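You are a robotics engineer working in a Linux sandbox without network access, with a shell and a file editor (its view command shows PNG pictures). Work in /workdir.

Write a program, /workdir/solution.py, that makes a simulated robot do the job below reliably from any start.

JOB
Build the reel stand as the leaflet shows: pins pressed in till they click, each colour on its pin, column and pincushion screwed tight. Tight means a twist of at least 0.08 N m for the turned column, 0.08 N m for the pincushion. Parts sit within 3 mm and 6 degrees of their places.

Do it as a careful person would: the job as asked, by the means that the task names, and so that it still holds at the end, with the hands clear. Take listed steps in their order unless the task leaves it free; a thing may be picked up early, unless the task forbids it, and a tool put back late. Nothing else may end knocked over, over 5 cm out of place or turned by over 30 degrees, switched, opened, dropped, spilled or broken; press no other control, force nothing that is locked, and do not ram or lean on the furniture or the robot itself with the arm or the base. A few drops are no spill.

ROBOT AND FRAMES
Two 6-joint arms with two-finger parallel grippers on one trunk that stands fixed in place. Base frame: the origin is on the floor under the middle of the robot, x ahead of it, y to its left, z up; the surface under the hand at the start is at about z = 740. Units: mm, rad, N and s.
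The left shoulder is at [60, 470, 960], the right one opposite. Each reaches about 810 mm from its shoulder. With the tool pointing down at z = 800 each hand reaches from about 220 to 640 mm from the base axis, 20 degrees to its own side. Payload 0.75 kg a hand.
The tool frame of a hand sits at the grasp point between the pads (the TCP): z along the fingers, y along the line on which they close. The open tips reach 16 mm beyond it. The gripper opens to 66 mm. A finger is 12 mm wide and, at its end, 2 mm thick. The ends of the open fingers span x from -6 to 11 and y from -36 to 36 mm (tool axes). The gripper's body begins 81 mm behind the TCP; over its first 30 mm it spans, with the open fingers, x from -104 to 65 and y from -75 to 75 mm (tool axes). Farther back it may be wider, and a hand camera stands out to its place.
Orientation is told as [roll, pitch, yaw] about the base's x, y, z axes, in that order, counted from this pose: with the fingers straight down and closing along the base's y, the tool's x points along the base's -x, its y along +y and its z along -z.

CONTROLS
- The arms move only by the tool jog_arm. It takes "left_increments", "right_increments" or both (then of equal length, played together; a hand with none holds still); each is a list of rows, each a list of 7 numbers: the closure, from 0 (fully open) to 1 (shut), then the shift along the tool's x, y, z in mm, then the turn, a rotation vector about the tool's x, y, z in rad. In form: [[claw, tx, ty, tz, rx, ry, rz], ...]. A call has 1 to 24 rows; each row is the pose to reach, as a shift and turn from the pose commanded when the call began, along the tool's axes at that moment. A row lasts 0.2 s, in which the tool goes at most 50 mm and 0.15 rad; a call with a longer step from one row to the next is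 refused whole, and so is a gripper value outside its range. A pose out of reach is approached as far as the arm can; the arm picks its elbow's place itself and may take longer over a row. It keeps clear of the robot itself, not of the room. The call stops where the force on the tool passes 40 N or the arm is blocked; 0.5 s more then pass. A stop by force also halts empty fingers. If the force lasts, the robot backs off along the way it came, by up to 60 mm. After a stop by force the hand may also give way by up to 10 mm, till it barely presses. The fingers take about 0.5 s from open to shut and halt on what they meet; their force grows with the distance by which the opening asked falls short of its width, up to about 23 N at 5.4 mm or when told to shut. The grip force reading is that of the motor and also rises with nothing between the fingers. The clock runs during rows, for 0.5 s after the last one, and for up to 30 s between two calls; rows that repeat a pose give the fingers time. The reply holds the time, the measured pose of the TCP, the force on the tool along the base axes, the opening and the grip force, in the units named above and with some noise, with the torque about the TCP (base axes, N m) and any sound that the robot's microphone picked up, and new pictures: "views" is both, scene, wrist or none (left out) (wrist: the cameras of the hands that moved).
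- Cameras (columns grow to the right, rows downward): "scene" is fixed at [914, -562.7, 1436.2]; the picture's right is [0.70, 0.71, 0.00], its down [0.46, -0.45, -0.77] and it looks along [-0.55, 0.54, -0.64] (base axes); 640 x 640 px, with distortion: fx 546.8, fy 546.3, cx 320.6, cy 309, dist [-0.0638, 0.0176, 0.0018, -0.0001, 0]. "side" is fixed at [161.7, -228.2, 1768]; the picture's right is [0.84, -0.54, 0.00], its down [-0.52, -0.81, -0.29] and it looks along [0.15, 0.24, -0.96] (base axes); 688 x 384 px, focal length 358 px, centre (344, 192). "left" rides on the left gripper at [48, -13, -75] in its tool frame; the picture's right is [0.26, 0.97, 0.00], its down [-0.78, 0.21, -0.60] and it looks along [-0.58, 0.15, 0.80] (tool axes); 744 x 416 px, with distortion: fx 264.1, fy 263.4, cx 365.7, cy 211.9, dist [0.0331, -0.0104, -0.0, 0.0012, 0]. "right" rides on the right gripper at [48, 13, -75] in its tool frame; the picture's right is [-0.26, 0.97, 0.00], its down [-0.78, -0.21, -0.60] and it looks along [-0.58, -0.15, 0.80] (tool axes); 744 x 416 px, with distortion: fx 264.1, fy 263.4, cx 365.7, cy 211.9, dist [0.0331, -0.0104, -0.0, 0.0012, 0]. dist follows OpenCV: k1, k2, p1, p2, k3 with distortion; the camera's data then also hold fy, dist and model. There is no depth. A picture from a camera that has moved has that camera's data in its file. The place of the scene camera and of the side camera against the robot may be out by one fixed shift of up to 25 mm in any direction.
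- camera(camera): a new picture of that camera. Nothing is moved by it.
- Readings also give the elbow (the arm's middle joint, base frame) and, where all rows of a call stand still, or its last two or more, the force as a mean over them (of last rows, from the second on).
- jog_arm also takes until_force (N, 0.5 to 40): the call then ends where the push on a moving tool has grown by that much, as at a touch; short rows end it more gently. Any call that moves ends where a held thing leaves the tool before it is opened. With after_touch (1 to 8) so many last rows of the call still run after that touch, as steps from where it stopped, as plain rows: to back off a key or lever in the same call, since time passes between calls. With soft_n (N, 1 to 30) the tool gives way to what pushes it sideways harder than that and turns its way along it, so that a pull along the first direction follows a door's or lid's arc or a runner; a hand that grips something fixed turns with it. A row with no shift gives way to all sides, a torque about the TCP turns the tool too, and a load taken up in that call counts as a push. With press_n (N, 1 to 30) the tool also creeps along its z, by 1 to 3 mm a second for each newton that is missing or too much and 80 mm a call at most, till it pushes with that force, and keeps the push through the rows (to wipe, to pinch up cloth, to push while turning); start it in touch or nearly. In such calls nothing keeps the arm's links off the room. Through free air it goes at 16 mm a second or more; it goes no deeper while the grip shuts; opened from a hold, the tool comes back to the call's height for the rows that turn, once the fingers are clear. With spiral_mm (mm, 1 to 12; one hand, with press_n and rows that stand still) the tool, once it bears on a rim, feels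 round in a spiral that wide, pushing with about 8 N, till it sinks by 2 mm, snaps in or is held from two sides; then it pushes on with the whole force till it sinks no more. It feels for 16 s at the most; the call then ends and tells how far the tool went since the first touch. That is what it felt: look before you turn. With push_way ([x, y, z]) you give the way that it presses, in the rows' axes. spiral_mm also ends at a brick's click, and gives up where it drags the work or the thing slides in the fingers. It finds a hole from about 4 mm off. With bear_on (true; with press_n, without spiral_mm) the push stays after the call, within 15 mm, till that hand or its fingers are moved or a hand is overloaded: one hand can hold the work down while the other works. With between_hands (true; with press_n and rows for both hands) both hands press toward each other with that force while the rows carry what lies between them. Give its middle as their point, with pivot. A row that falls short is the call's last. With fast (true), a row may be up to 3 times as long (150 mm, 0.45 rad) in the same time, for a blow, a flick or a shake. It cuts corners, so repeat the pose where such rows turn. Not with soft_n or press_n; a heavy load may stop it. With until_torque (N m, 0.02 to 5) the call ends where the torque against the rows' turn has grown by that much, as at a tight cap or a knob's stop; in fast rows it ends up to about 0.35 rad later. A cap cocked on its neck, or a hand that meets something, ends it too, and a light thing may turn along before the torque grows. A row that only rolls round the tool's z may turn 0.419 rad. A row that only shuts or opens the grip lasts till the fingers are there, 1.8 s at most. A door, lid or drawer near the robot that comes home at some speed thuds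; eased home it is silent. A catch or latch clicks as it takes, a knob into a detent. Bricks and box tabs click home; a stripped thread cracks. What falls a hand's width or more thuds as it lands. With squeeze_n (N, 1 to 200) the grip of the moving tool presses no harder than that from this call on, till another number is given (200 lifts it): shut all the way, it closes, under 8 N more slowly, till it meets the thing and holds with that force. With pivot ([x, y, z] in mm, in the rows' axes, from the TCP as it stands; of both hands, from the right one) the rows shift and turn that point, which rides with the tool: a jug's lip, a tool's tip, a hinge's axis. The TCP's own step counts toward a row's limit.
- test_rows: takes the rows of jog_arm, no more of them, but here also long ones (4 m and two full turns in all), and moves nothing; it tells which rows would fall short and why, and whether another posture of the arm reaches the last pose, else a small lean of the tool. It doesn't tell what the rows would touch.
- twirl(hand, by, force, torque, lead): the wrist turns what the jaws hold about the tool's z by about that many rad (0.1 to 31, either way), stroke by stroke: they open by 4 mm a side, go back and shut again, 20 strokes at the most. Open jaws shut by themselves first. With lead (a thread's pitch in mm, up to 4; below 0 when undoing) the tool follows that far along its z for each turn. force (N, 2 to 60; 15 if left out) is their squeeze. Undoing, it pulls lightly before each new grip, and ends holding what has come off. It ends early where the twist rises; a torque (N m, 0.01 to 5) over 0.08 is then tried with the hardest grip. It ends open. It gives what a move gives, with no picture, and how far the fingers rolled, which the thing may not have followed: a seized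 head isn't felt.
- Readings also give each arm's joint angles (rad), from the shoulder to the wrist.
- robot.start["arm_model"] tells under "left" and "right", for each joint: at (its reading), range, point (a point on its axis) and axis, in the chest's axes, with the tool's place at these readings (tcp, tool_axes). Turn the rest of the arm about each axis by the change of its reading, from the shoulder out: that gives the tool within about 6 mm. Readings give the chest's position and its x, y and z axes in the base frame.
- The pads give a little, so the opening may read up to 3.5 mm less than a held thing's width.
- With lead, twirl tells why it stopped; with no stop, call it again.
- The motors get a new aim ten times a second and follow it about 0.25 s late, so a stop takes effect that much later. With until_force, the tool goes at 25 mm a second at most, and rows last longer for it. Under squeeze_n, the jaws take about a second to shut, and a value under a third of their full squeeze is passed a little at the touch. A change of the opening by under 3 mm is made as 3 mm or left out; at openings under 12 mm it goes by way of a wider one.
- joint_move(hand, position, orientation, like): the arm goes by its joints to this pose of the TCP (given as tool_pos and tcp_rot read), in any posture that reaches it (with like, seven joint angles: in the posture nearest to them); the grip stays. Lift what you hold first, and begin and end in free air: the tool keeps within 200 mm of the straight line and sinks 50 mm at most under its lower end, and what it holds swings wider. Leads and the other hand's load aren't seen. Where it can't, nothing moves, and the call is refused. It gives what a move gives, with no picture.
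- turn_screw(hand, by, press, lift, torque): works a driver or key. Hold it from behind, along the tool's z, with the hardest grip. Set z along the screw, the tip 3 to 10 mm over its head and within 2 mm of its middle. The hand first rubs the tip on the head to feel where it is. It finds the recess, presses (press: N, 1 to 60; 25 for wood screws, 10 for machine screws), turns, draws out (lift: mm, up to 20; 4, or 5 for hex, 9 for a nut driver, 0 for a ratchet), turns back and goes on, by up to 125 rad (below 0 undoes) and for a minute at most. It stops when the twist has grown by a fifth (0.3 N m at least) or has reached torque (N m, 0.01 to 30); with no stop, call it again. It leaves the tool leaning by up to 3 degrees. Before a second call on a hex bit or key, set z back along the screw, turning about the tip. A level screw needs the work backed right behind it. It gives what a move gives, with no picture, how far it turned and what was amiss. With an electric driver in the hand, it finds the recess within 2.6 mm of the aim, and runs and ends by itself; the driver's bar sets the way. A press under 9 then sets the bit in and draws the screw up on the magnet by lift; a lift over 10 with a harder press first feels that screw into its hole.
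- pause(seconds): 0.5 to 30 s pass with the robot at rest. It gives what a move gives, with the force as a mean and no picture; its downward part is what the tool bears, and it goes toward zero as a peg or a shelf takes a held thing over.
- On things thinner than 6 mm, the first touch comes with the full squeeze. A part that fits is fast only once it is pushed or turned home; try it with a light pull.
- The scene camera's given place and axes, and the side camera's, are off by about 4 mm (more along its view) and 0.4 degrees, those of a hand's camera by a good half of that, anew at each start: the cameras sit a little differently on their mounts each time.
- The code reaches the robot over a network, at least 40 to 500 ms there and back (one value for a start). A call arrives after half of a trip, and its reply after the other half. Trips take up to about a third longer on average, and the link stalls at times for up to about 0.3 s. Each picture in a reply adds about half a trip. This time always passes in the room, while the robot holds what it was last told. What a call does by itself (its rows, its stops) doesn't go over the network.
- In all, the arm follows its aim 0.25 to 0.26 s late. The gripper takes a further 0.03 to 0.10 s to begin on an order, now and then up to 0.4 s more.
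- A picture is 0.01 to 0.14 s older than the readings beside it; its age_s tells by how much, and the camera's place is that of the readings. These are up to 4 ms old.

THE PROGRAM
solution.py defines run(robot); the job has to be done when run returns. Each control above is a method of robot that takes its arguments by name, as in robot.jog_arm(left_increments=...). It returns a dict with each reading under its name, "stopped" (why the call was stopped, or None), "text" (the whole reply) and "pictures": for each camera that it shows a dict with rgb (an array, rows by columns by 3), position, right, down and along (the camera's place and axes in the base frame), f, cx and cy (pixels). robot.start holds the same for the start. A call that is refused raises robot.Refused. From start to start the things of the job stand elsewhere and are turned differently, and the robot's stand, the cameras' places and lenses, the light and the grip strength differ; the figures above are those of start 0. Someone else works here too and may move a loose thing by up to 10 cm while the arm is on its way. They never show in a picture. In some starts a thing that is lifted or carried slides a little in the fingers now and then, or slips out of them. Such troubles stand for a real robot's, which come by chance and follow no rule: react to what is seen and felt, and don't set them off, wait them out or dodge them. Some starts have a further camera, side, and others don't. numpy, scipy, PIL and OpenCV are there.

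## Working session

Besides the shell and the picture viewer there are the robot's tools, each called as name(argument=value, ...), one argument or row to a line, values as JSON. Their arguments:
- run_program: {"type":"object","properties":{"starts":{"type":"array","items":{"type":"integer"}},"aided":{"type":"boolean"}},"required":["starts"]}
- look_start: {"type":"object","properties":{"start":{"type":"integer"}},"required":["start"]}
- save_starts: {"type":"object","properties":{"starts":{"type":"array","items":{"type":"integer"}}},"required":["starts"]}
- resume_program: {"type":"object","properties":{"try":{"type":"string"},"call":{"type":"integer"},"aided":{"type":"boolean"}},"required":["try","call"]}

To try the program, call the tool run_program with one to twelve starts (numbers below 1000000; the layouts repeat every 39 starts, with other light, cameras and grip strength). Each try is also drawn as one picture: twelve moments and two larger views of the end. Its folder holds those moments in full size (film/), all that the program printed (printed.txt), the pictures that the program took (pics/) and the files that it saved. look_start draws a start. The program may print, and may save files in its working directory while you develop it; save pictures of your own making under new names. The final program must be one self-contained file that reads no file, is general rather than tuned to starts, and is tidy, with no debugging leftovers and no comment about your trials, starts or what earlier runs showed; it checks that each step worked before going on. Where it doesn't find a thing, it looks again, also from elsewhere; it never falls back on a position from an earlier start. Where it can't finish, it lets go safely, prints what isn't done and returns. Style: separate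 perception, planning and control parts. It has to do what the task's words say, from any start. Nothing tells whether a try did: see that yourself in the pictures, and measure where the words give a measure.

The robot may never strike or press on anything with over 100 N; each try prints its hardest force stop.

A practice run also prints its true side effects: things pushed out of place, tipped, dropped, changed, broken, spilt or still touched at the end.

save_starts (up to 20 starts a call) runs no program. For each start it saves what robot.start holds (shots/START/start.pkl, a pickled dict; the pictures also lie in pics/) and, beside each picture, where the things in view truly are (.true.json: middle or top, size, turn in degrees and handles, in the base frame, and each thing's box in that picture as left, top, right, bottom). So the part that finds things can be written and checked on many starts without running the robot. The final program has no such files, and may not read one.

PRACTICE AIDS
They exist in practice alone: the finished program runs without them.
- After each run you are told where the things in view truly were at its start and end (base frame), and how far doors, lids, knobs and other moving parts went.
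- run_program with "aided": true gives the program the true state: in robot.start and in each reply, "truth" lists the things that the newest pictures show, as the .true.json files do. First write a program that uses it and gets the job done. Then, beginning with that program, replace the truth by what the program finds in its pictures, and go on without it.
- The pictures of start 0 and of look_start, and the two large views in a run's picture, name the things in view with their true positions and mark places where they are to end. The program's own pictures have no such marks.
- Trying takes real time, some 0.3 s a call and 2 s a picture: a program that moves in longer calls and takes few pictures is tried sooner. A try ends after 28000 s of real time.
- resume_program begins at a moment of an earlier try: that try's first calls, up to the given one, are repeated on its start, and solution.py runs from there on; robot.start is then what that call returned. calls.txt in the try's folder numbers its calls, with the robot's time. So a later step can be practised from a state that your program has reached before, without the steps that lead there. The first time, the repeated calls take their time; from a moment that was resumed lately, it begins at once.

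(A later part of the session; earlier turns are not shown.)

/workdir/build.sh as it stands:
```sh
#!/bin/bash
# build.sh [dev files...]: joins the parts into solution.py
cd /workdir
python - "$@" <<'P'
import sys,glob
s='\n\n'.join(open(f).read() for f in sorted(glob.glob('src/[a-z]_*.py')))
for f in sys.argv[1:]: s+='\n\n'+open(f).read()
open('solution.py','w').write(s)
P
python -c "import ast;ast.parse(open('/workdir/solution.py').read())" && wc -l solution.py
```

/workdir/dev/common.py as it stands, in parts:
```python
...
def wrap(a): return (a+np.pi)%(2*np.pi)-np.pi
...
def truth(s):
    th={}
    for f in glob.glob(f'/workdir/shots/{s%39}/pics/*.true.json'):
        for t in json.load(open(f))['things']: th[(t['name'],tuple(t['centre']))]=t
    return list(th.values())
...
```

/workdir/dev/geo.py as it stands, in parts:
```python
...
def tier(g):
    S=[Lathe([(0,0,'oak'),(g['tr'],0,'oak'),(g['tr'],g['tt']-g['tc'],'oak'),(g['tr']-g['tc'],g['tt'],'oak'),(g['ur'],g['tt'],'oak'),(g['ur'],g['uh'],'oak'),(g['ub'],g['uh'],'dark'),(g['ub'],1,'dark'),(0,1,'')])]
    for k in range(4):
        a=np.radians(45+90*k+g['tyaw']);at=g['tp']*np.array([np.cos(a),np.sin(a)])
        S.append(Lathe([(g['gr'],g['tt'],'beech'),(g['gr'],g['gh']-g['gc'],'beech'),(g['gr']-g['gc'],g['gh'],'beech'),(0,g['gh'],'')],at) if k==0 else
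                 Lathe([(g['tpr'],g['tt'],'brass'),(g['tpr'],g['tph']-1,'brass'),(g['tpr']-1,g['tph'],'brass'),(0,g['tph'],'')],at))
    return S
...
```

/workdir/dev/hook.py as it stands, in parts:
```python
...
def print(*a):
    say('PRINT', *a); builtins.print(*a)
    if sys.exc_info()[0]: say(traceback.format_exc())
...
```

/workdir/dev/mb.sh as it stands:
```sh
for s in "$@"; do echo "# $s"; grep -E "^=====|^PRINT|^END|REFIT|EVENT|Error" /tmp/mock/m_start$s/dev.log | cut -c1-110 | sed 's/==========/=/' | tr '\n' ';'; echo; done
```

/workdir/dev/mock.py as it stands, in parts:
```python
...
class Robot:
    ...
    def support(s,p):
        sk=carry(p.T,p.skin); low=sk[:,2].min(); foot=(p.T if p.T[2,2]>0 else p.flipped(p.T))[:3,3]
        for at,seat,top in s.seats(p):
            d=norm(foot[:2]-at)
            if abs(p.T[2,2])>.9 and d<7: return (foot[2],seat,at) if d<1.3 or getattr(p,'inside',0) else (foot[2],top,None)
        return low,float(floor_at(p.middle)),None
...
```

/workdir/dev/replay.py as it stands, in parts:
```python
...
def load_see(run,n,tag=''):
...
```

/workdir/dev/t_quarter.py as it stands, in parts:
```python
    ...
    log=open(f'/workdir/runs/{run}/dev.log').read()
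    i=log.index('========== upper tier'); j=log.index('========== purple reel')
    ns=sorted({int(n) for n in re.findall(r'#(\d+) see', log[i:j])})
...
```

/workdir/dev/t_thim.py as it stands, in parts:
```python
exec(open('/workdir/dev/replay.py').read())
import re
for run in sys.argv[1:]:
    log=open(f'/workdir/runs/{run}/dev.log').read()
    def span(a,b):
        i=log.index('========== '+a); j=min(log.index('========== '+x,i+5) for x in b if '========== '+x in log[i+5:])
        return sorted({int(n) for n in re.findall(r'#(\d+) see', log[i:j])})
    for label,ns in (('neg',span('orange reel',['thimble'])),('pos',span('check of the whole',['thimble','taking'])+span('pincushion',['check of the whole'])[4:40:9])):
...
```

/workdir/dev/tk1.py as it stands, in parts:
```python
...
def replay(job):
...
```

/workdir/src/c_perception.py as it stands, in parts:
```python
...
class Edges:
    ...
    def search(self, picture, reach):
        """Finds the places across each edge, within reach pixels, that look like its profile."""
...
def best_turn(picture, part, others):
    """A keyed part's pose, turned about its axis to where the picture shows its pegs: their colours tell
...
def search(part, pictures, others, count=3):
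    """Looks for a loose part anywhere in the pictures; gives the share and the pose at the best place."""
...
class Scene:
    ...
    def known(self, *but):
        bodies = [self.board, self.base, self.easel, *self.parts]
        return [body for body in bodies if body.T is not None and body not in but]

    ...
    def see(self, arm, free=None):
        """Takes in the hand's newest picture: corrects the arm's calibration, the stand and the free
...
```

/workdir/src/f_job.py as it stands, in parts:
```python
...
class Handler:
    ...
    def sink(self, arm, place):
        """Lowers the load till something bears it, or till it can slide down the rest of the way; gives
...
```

```bash
cd /workdir; python - <<'P'
import re,glob
import numpy as np
rows=[]
for f in sorted(glob.glob('runs/021_start*/dev.log')):
    log=open(f).read()
    for m in re.finditer(r'========== (blue|green|yellow|red) reel t.*?(?===========)',log,re.S):
        s=m.group(0)
        if '>> line_up' not in s: continue
        s2=s[s.rindex('>> line_up'):]
        lu=re.search(r'miss\[([^]]*)\]',s2).group(1)
        sinks=re.findall(r'sink [lr] err\[([^]]*)\] F\[([^]]*)\]',s2)
        sk=re.search(r'>> sink.*miss\[([^]]*)\]',s2).group(1)
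        held=re.findall(r'held err\[([^]]*)\] tilt (\d+)/(\d+)',s)[-1]
        pitch=re.findall(r'plan_put cost \S+ pitch (\S+)',s)[-1]
        snd=re.findall(r'None (pop|snap)',s2)
        rows.append((len(snd)>0,f[-11:-8],m.group(1)[:3],pitch,np.array(lu.split(),float).round(1),np.array(sk.split(),float).round(1),'held',' '.join(held[0].split()),held[2],'F',[' '.join(x[1].split()) for x in sinks],snd))
for r in sorted(rows,key=lambda r:r[0]): print(*r[1:])
P
grep -n "def make_reel" -A22 src/b_models.py; grep -n "def make_pin" -A8 src/b_models.py
```

```text
197 gre 25 [-0.8  0.  51.8] [-0.3  0.1 44.6] held -0.2 -0.5 0.5 1 F ['0 1 2', '1 0 2'] []
197 yel 5 [ 0.3  0.8 51.8] [-0.4 -1.2 45.4] held 0.6 0. 0.4 1 F ['0 0 2', '0 0 1'] []
197 red 19 [ 0.5 -0.1 51.6] [-1.6 -0.8 45.7] held 0.1 -0. -0.6 0 F ['-1 0 1', '-1 -1 1'] []
198 blu 10 [ 0.1  0.6 51.8] [ 0.3  0.5 45.9] held 0.4 0.7 -0.8 0 F ['1 0 1', '0 1 1'] []
198 yel 39 [-0.4 -0.  50.3] [-0.4 -0.6 45.2] held 2.2 -0.8 0.1 0 F ['-1 1 2', '1 -1 2', '1 -2 2'] []
199 gre 50 [-0.6  0.2 50.4] [ 0.3 -0.4 43.8] held 0.3 -0.6 0.1 0 F ['0 -1 1', '-3 2 1'] []
199 yel 15 [-0.4 -0.1 53.4] [-0.4 -0.  45.2] held -0.1 0.1 -0.1 1 F ['0 0 2', '0 -2 1'] []
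199 red 35 [ 0.   0.3 52. ] [-0.3  0.  45.8] held 0.8 0.2 -0.4 0 F ['0 0 2', '1 -1 3'] []
200 gre 24 [-0.5 -0.1 52.1] [-0.2 -0.8 45.4] held 0.9 0.1 -0.4 1 F ['0 -1 1', '1 0 1'] []
200 red 25 [-0.3  0.5 49.5] [-1.2 -0.1 44.8] held 0.6 0.3 0.1 0 F ['-1 1 1', '0 2 1', '-1 1 0'] []
202 blu 10 [-0.4  0.  52.2] [ 0.2 -0.2 45. ] held 0.6 -0.1 0.9 0 F ['1 0 1', '1 2 3', '1 1 1'] []
202 gre 35 [ 0.6  0.2 50.5] [-0.8  0.1 45. ] held 0.7 -1.6 0. 0 F ['-2 0 2', '0 2 1'] []
202 red 25 [ 0.1  0.2 51.3] [ 0.2  0.2 44.1] held 0.8 -1.3 -0.1 2 F ['0 -1 1', '0 -1 1', '0 0 1'] []
203 gre 20 [ 0.4 -0.5 49.3] [-0.8  0.2 45.1] held -0.1 -0.3 -0. 0 F ['-2 2 0', '2 -2 1'] []
203 yel 20 [ 0.5  0.7 51.1] [ 0.7 -0.2 44.2] held 0.2 0.5 0.1 1 F ['1 -1 2', '0 -1 2', '0 0 1'] []
203 red 5 [ 0.7 -0.1 51.1] [-0.1  0.7 45.9] held 0.3 -0.2 -0.4 0 F ['1 0 1', '0 0 1'] []
207 yel 25 [-0.1  0.9 50.7] [-0.1  0.9 45.4] held 0.9 -0.3 0.3 0 F ['0 0 2'] []
207 red 5 [-0.1 -0.  50.9] [-0.6 -0.2 45.5] held 0.4 -0.3 0.9 0 F ['1 -1 1', '0 1 2', '0 1 1'] []
212 gre 15 [ 0.5  0.7 53. ] [ 0.8  0.5 45.4] held 0.5 0.8 -1.6 0 F ['1 0 0', '-1 -1 2'] []
212 yel 35 [ 0.3 -0.8 51.7] [ 0.3 -0.9 45.2] held 0.9 -0. -0.1 1 F ['1 0 1', '1 0 2'] []
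212 red 25 [ 0.7  0.1 52.2] [ 0.5 -0.4 44.6] held 0.6 0.2 -0.1 0 F ['0 0 1', '-1 0 1'] []
215 blu 5 [-0.   0.1 51.2] [ 0.3 -0.  45.1] held -0.2 0.2 -0.4 0 F ['0 0 1', '0 0 1', '0 0 1'] []
215 yel 30 [ 0.4 -0.  51.8] [ 0.1 -1.4 44.6] held 0.9 0.5 0.4 1 F ['0 1 1', '1 0 1'] []
215 red 15 [-0.   1.3 51.5] [-0.8  2.3 45.2] held 1.4 1.4 -1. 1 F ['0 0 2', '0 1 3', '1 0 2'] []
216 blu 5 [-0.7 -0.4 51.1] [ 0.5  0.4 45.2] held -0. -0.1 0.3 0 F ['0 0 1', '0 1 1'] []
216 gre 5 [-0.3 -0.5 51.6] [ 0.2 -0.4 44.9] held 0. 1. -1.4 0 F ['-1 -1 1', '-2 -2 1'] []
216 yel 29 [ 0.2  0.1 52. ] [-0.6  0.6 45.4] held 0.7 0.1 -0.9 1 F ['0 0 2', '1 0 2'] []
216 red 15 [ 0.5  0.6 52.3] [-0.3 -0.3 44.3] held 0.4 -0.1 0.1 1 F ['0 0 1', '1 0 1', '0 0 1'] []
221 blu 30 [-0.5 -0.7 51.8] [ 0.7 -1.1 45.7] held 0.3 0.8 -0. 0 F ['0 0 1', '0 0 1', '1 1 2'] []
221 yel 5 [ 0.   0.5 52. ] [-1.5 -0.6 44.9] held 0.6 0.7 -0.1 1 F ['0 -1 1', '0 -1 1'] []
221 red 30 [ 0.1 -0.1 52.4] [ 0.4 -0.5 44.2] held 0.4 -0.6 -0.4 0 F ['1 -1 1', '0 0 1'] []
233 blu 15 [ 0.4  0.1 51.6] [-0.2 -0.6 43.9] held 0.2 0.6 -0.4 0 F ['0 0 0', '0 0 2', '-1 0 2'] []
233 gre 30 [ 0.  -0.2 52.2] [-0.5 -0.4 45.7] held 0.2 -1.3 -0.2 1 F ['1 -1 1', '1 -2 1'] []
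233 yel 5 [-0.5  0.4 50.8] [-0.5  0.4 45. ] held 0.7 0.7 0.2 0 F ['0 1 1', '-1 0 1'] []
233 red 16 [ 0.2  0.6 50.4] [ 0.1 -0.3 43.6] held -0.1 0. -0.1 0 F ['0 -1 2', '0 -1 1', '-1 2 1'] []
197 blu 30 [-0.2  0.2 52. ] [-0.7  1.1 44.6] held 0.5 0.4 -0.5 0 F ['0 0 2', '-1 0 2'] ['pop', 'snap']
198 gre 40 [ 0.4  0.4 51.5] [-0.1 -0.2 41.9] held 1.6 -0.6 0.6 0 F ['1 0 0', '1 0 2', '-1 1 2', '0 0 0'] ['pop', 'snap']
198 red 25 [ 0.4 -0.8 52. ] [-0.7  0.2 42.9] held 0.1 -0.8 0.5 1 F ['1 0 0', '-1 1 1', '-2 3 0'] ['pop', 'snap']
199 blu 20 [-0.2  0.9 53.4] [-0.2  0.9 45.9] held -0.1 0.3 -0.4 0 F ['-4 -2 1'] ['pop', 'snap']
200 blu 10 [-0.1  0.4 52.1] [-1.  -0.5 42.8] held 0.1 0.6 0.4 0 F ['-2 0 1', '2 1 0'] ['pop', 'snap']
200 yel 40 [ 0.3  0.8 55.5] [-1.   0.9 44.2] held 1.6 -0.4 0.7 0 F ['-2 2 0', '-3 5 1'] ['pop']
202 yel 40 [ 0.3  0.8 50.3] [ 0.3  0.8 44. ] held 1.6 -0.7 0.1 1 F ['-1 0 1'] ['pop', 'snap']
203 blu 25 [-0.4 -0.1 51.8] [ 0.8 -0.6 43.3] held -0.3 0.7 0.2 1 F ['0 -1 3', '1 0 2', '0 0 1'] ['pop', 'snap']
207 blu 35 [ 1.4  1.1 52.2] [ 1.2 -0.2 43.3] held 0.9 -1.1 -0.1 1 F ['-1 3 3', '-5 5 3', '-1 1 0'] ['pop', 'snap']
207 gre 20 [-0.6 -0.5 50.9] [-0.7 -0.8 44.4] held -0.4 -0.8 0.6 0 F ['-2 2 1', '0 0 1', '0 1 1'] ['pop', 'snap']
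212 blu 4 [ 0.4 -0.8 53.2] [ 0.8 -0.8 43.7] held -0.2 0.3 -0.4 0 F ['0 0 0', '-1 0 1', '-1 1 2'] ['pop']
215 gre 40 [ 0.2 -0.6 52.2] [-0.5 -0.8 42.3] held 0.6 -0.4 0.3 0 F ['0 -1 1', '1 0 2', '0 0 1'] ['pop', 'snap']
221 gre 45 [-0.6  0.1 51.4] [-0.6  0.1 43.1] held 0.7 -0.3 0.7 1 F ['-1 2 1'] ['pop', 'snap']
227:def make_reel(colour):
228-    r, h, thread, label_out, label_in, bore, grip = ((16.8, 41.9, 15.7, 14.9, 4.9, 3.4, 31) if colour in LARGE_REELS
229-                                                     else (11.3, 27.9, 10.2, 9.5, 4.4, 3, 19))
230-    profile = [(bore, 0, 'beech'), (label_in, 0, colour), (label_out, 0, 'beech'), (r, 0, 'beech'),
231-               (r, 3.3, 'beech'), (thread, 3.3, colour), (thread, h - 3.3, 'beech'), (r, h - 3.3, 'beech'),
232-               (r, h, 'beech'), (label_out, h, colour), (label_in, h, 'beech'), (bore, h, 'dark'), (bore, 0)]
233-    return Part(colour + ' reel', [Lathe(profile)], grip, 2 * r, two_way=True)
234-
235-
236-def make_column():
237-    wood = [(0, 0), (13.9, 0), (13.9, 3), (10.8, 9.5), (10.7, 14.4), (8.5, 19.7), (12.25, 30.2), (12.25, 58), (8.9, 66),
238-            (12.8, 71.2), (12.8, SHOULDER_OF_COLUMN)]
239-    rod = [(2.85, SHOULDER_OF_COLUMN, 'brass'), (2.85, 122, 'brass'), (1.85, 123, 'brass'), (0, 123)]
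240-    return Part('column', [Lathe([(*point, 'walnut') for point in wood] + rod)], 52, 24.5)
241-
242-
243-def make_tier():
244-    disc = [(0, 0, 'oak'), (51.9, 0, 'oak'), (51.9, TIER_TOP, 'oak'), (10.9, TIER_TOP, 'oak'),
245-            (10.9, HUB_TOP, 'oak'), (3.45, HUB_TOP, 'dark'), (3.45, 1, 'dark'), (0, 1)]
246-    brass = [(2.3, TIER_TOP, 'brass'), (2.3, BRASS_PEG_TOP - 1, 'brass'), (1.3, BRASS_PEG_TOP, 'brass'),
247-             (0, BRASS_PEG_TOP)]
248-    wooden = [(5.8, TIER_TOP, 'beech'), (5.8, WOODEN_PEG_TOP - .7, 'beech'), (5.1, WOODEN_PEG_TOP, 'beech'),
249-              (0, WOODEN_PEG_TOP)]
222:def make_pin(name):
223-    profile = [(0, 0), (2.3, 0), (3, .7), (3, 53.9), (1.5, 57), (0, 57)]
224-    return Part(name, [Lathe([(*point, 'polished') for point in profile])], 25, 6)
225-
226-
227-def make_reel(colour):
228-    r, h, thread, label_out, label_in, bore, grip = ((16.8, 41.9, 15.7, 14.9, 4.9, 3.4, 31) if colour in LARGE_REELS
229-                                                     else (11.3, 27.9, 10.2, 9.5, 4.4, 3, 19))
230-    profile = [(bore, 0, 'beech'), (label_in, 0, colour), (label_out, 0, 'beech'), (r, 0, 'beech'),
```

```bash
cd /workdir; for s in 199 216 233 200 212 221 202 203 215 207 198; do echo -n "$s: "; awk '/========== turn of the loaded/{on=1} on&&/==========/{printf "|"} on{print} on&&/========== check of the whole/{exit}' runs/021_start$s/dev.log | grep -oE "^\||tier-?[0-9.]+ .*|twist[0-9.-]+" | sed -E 's/tier(-?[0-9.]+) .*\/(-?[0-9]+)/\2/; s/twist0?//' | awk '/^-[0-9][0-9]/{if($0!=l)printf "[%s] ",$0; l=$0; next}{printf "%s ",$0}'; echo; done; echo; for s in 199 216 233 200 212 221 202 203 215 207 198 197; do echo -n "$s: "; awk '/========== column/{on=1} on{print} on&&/========== blue/{exit}' runs/021_start$s/dev.log | grep -oE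 "twist[0-9.-]+ .*" | sed -E 's/twist0?([0-9.-]+).*column:(-?[0-9]+).*/\1/' | tail -n 9 | tr '\n' ' '; echo; done
```

```text
199: | [-92] [-90] | .06 .07 .07 [-89] .03 .08 .10 .12 .06 .09 .04 .05 .10 .08 .08 .10 .09 .11 .07 .07 .06 .10 .08 .06 .10 .09 .06 .07 .10 .06 .09 .07 .07 .08 .09 .05 .10 .08 .05 .06 .06 .05 .06 .11 .24 .26 [-90] | 
216: | | [-92] .07 .10 .08 .07 .09 .10 .07 .06 .08 .07 .05 .08 .03 .07 .06 .06 .08 .07 .06 .11 .05 .08 .08 .07 .09 .06 .08 .07 .08 .11 .07 .08 .06 .07 .10 .08 .08 .08 .32 .37 | 
233: | [-88] [-90] | .09 .06 .06 .06 .07 .09 .08 .08 .12 .03 .07 .07 .06 .08 .06 .07 .02 .07 .04 .12 .06 .04 .11 .09 .03 .11 .11 .05 .08 .03 .06 .10 .05 .05 .04 .07 .07 .15 .36 .20 | 
200: | | [-90] .04 .08 .04 .09 .04 .06 .06 .03 .07 .06 .03 .07 .05 .08 .06 .07 .04 .09 .07 .05 .05 .06 .02 .10 .06 .04 .05 .02 .07 .07 .06 .04 .06 .06 .03 .08 .04 .18 .40 | 
212: | | [-93] | .06 .07 .09 .07 .06 .05 .13 .05 .09 .06 .07 .08 .03 .06 .04 .09 .05 .09 .10 .03 .07 .09 .04 .07 .08 .08 .04 .06 .04 .11 .09 .07 .04 .06 .06 .05 .07 .09 .28 .28 | 
221: | | [-90] .05 .08 .11 .07 .04 .07 .04 .07 .08 .07 .08 .07 -0.02 .09 .05 .03 .02 .06 .05 .05 .09 .04 .08 .11 .10 .06 .06 .07 .08 .07 .04 .04 .06 .05 .05 .07 .08 .07 .10 .04 .06 .10 .07 .16 .27 .22 | 
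202: | [-85] [-91] | .04 .08 .07 .03 .10 .08 .06 .08 .09 .10 .03 .08 .03 .09 .08 .09 .07 .11 .07 .05 .06 .08 .08 .05 .07 .05 .09 .07 .07 .07 .06 .05 .05 .10 .04 .08 .05 .03 .10 .03 .07 .24 .31 | 
203: | | [-90] .07 .08 .05 .07 .03 .04 .07 .10 .04 .06 .04 .07 .06 .08 .08 .06 .05 .07 .05 .11 .09 .07 .05 .07 .03 .05 .11 .09 .08 .07 .04 .06 .06 .15 .16 .36 .23 | 
215: | [-86] [-91] | .07 .05 .10 .06 .07 .07 .09 .04 .05 .08 .09 .08 .07 .08 .07 .03 .05 .05 .04 .07 .10 .05 .07 .03 .08 .06 .04 .06 .01 .08 .07 .09 .04 .09 .04 .08 .09 .08 .14 .32 .37 | 
207: | [-86] [-90] | .11 .06 .07 .06 .10 .09 .05 .07 .08 .05 .07 .05 .05 .08 .06 .03 .02 .12 .04 .05 .08 .05 .11 .10 .09 .06 .07 .09 .02 .07 .07 .03 .08 .05 .03 .11 .04 .09 .26 .22 [-91] | 
198: | | [-90] .06 .04 .07 .06 .08 .09 .05 .06 .08 .08 .02 .09 .06 .05 .07 .07 .08 .09 .04 .06 .05 .04 .03 .09 .08 .06 .11 .08 .05 .05 .05 .03 .08 .09 .26 .14 .25 | 

199: .06 .08 .08 .03 .08 .05 .08 .21 .21 
216: .06 .09 .05 .05 .06 .02 .04 .22 .20 
233: .09 .05 .08 .04 .10 .13 .06 .22 .32 
200: .05 .04 .05 .07 .04 .01 .08 .20 .25 
212: .06 .07 .06 .08 .02 .03 .04 .23 .29 
221: .05 .06 .02 .10 .08 .09 .19 .15 .23 
202: .09 .07 .04 .09 .11 .09 .08 .18 .26 
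203: .10 .06 .05 .10 .04 .08 .33 .12 .34 
215: .10 .06 .09 .08 .04 .06 .05 .18 .23 
207: .08 .06 .10 .06 .06 .05 .06 .20 .27 
198: .08 .07 .06 .03 .10 .03 .20 .15 .24 
197: .06 .06 .08 .00 .03 .07 .08 .19 .19 
```

```bash
cd /workdir
./build.sh; python dev/names.py; (python dev/mock.py 23 > /tmp/m23.txt 2>&1 &) ; python dev/mock.py 2 move:uppertier > /tmp/m2.txt 2>&1; sleep 15; tail -n 2 /tmp/m23.txt /tmp/m2.txt | cut -c1-200; dev/mb.sh 23 2 | cut -c1-1500
```

```text
2286 solution.py
unused ['run']
unused methods/attrs []
unknown attrs ['BASE_PLAY', 'CELL', 'LASTING', 'LOCAL', 'TIER_PLAY', 'arc', 'arm', 'seen_at']
long lines []
==> /tmp/m23.txt <==
UNDONE [] events left []
{'pin 1': [-45.0, 45.0, 16.0], 'pin 2': [-45.0, -45.0, 16.0], 'pin 3': [45.0, -45.0, 16.0], 'pin 4': [45.0, 45.0, 16.0], 'upper tier': [0.0, 0.0, 92.0], 'pincushion': [0.0, 0.0, 130.0], 'column': [0.0

==> /tmp/m2.txt <==
UNDONE [] events left []
{'pin 1': [-45.0, 45.0, 16.0], 'pin 2': [-45.0, -45.0, 16.0], 'pin 3': [45.0, 45.0, 16.0], 'pin 4': [45.0, -45.0, 16.0], 'upper tier': [0.0, 0.0, 92.0], 'pincushion': [0.0, 0.0, 130.0], 'column': [0.0
# 23
= finding the stand t0 cpu1;= finding the parts t0 cpu2;= pin for the blue reel t31 cpu31;REFIT track_load pin 3 d[0.  0.  1.4] [ 0. -0.  0.] err[-0.  -0.  -0.1] tilt 0/0 yaw -15/-105;= pin for the green reel t124 cpu42;= pin for the yellow reel t177 cpu47;= pin for the red reel t237 cpu53;= column t290 cpu57;= blue reel t577 cpu71;= green reel t647 cpu80;= yellow reel t682 cpu85;= red reel t714 cpu91;= check of the large reels t743 cpu95;= upper tier t763 cpu97;= turn of the bare tier t816 cpu102;= orange reel t816 cpu102;= purple reel t849 cpu108;= pink reel t879 cpu113;= thimble t910 cpu119;= turn of the loaded tier t947 cpu126;= pincushion t947 cpu126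;= check of the whole t1226 cpu142;= taking the hands away t1239 cpu145;PRINT UNDONE [] events left [];END cpu 145.341449082 t 1244.4000000000935;
# 2
= finding the stand t0 cpu1;= finding the parts t0 cpu2;= pin for the blue reel t35 cpu30;= pin for the green reel t84 cpu37;= pin for the yellow reel t134 cpu43;= pin for the red reel t193 cpu49;= column t258 cpu54;= blue reel t509 cpu65;= green reel t543 cpu70;= yellow reel t612 cpu79;= red reel t640 cpu85;= check of the large reels t670 cpu90;= upper tier t687 cpu92;EVENT move:uppertier;PRINT upper tier: the upper tier is not where it was;= upper tier t695 cpu94;= turn of the bare tier t760 cpu100;= orange reel t760 cpu100;= purple reel t789 cpu106;= pink reel t819 cpu111;= thimble t849 cpu117;= turn of the loaded tier t888 cpu123;= pincushion t888 cpu123;= check of the whole t1133 cpu136;= taking the hands away t1153 cpu139;PRINT UNDONE [] events left [];END cpu 139.15541141 t 1158.0000000000805;
```

```bash
cd /workdir; cat > dev/t_turn.py <<'P'
exec(open('/workdir/dev/replay.py').read())
import re
for run in sys.argv[1:]:
    log=open(f'/workdir/runs/{run}/dev.log').read()
    i=log.index('========== upper tier'); j=log.index('========== purple reel')
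    ns=sorted({int(n) for n in re.findall(r'#(\d+) see', log[i:j])})
    out=[]
    for n in ns:
        sc,arm,free=load_see(run,n)
        if arm.load is sc.tier or sc.tier.T is None: continue
        t0=time.process_time(); p,r=sc.see(arm,free); dt=time.process_time()-t0
        t=[t for t in arm.truth['things'] if 'tier' in t['name']] if isinstance(arm.truth,dict) else [t for t in arm.truth if 'tier' in t['name']]
        if not t: continue
        T=sc.tier.T if sc.tier in sc.holders else best_turn(p,sc.tier,sc.known(sc.tier))
        e=np.degrees(wrap(np.radians(t[0]['yaw']+90)-np.arctan2(T[1,0],T[0,0])))
        out.append(f"{n}{'m' if sc.tier in sc.holders else ''}:{e:.0f}")
    print(run,' '.join(out),f'{dt:.1f}s',flush=True)
P
(python dev/t_turn.py 021_start{197,199,216,233,200,212} > /tmp/q1.txt 2>&1 &); python dev/t_turn.py 021_start{221,202,203,215,207,198} > /tmp/q2.txt 2>&1; sleep 25; cat /tmp/q1.txt /tmp/q2.txt
```

```text
021_start197 306:0 307:-0 308:91 325m:-0 326m:-0 327m:0 328m:-174 331m:-0 332m:180 333m:-0 334m:179 337m:180 338m:-0 339m:0 340m:0 343m:1 344m:1 345m:1 346m:-0 349m:-0 353m:-0 354m:-0 355m:0 358m:0 359m:-0 360m:-0 361m:-0 364m:0 365m:-180 366m:-180 367m:-180 368m:-180 370m:-180 371m:90 372m:90 379m:179 0.4s
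021_start199 379:-0 380:0 381:0 382:-0 391:1 392:1 393:-0 412m:0 414m:0 415m:1 416m:1 419m:0 420m:-0 421m:-0 422m:-0 423m:-1 425m:-0 426m:0 427m:0 432m:-0 0.4s
021_start216 291:-0 292:-0 293:89 310m:1 311m:0 312m:0 313m:3 316m:-0 317m:-0 318m:-0 319m:5 322m:0 323m:-0 324m:-0 325m:4 328m:1 329m:0 330m:0 331m:4 334m:1 338m:0 339m:1 340m:0 343m:0 344m:0 345m:0 346m:1 348m:0 349m:0 350m:0 356m:-1 0.5s
021_start233 355:0 356:-0 357:1 375m:-0 376m:-0 377m:-0 378m:-0 379m:-0 381m:1 382m:-0 383m:-0 389m:1 0.4s
021_start200 409:0 410:-0 411:-0 425m:1 426m:1 427m:1 428m:0 431m:1 432m:1 433m:1 434m:1 435m:1 437m:1 438m:0 439m:0 448m:-0 0.4s
021_start212 374:-0 375:-0 376:0 416m:-1 417m:-0 418m:-0 419m:0 422m:1 423m:1 424m:1 425m:-0 428m:-0 429m:-0 430m:-0 431m:-0 434m:1 435m:0 436m:0 437m:0 440m:0 444m:-0 445m:-0 446m:-0 448m:-0 449m:0 450m:0 456m:0 0.4s
021_start221 391:-0 392:-0 393:-0 394:-0 409m:1 410m:0 411m:1 412m:1 413m:1 416m:0 417m:-0 418m:-0 419m:-0 420m:-0 422m:-0 423m:0 424m:0 428m:-0 0.4s
021_start202 314:0 315:-0 316:-1 317:-1 334m:-0 335m:-0 336m:-0 337m:-0 338m:-0 340m:-0 342m:-0 343m:-0 351m:1 0.4s
021_start203 301:-0 302:-0 303:1 304:-1 321m:-0 323m:-0 324m:-0 325m:-1 326m:-0 329m:0 331m:0 332m:0 333m:0 334m:0 336m:0 338m:0 339m:0 345m:-0 0.4s
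021_start215 330:0 331:-0 332:0 360m:-1 361m:-0 362m:-0 363m:-0 366m:1 367m:1 368m:1 369m:1 370m:1 371m:1 372m:1 374m:1 375m:1 376m:0 383m:-1 0.5s
021_start207 328:0 329:0 330:0 331:90 357m:0 358m:0 359m:0 360m:-0 363m:0 364m:0 365m:0 366m:0 367m:0 369m:0 370m:0 371m:0 377m:0 0.6s
021_start198 350:-0 351:0 352:0 353:-0 369m:0 370m:0 371m:0 372m:4 375m:1 376m:1 377m:1 378m:4 381m:-0 382m:-0 383m:0 384m:4 387m:0 388m:0 389m:0 390m:5 393m:1 397m:0 398m:0 399m:0 402m:0 403m:0 404m:0 405m:-1 408m:-0 409m:-0 410m:-0 411m:-0 412m:-0 414m:-0 416m:-0 417m:0 423m:-0 0.5s
```

```bash
cd /workdir; cp solution.py v/plain_ctx9b.py; ./build.sh dev/hook.py; df -h /workdir | tail -n 1
```

```text
2441 solution.py
/dev/vda        252G  6.6G   75G   9% /
```

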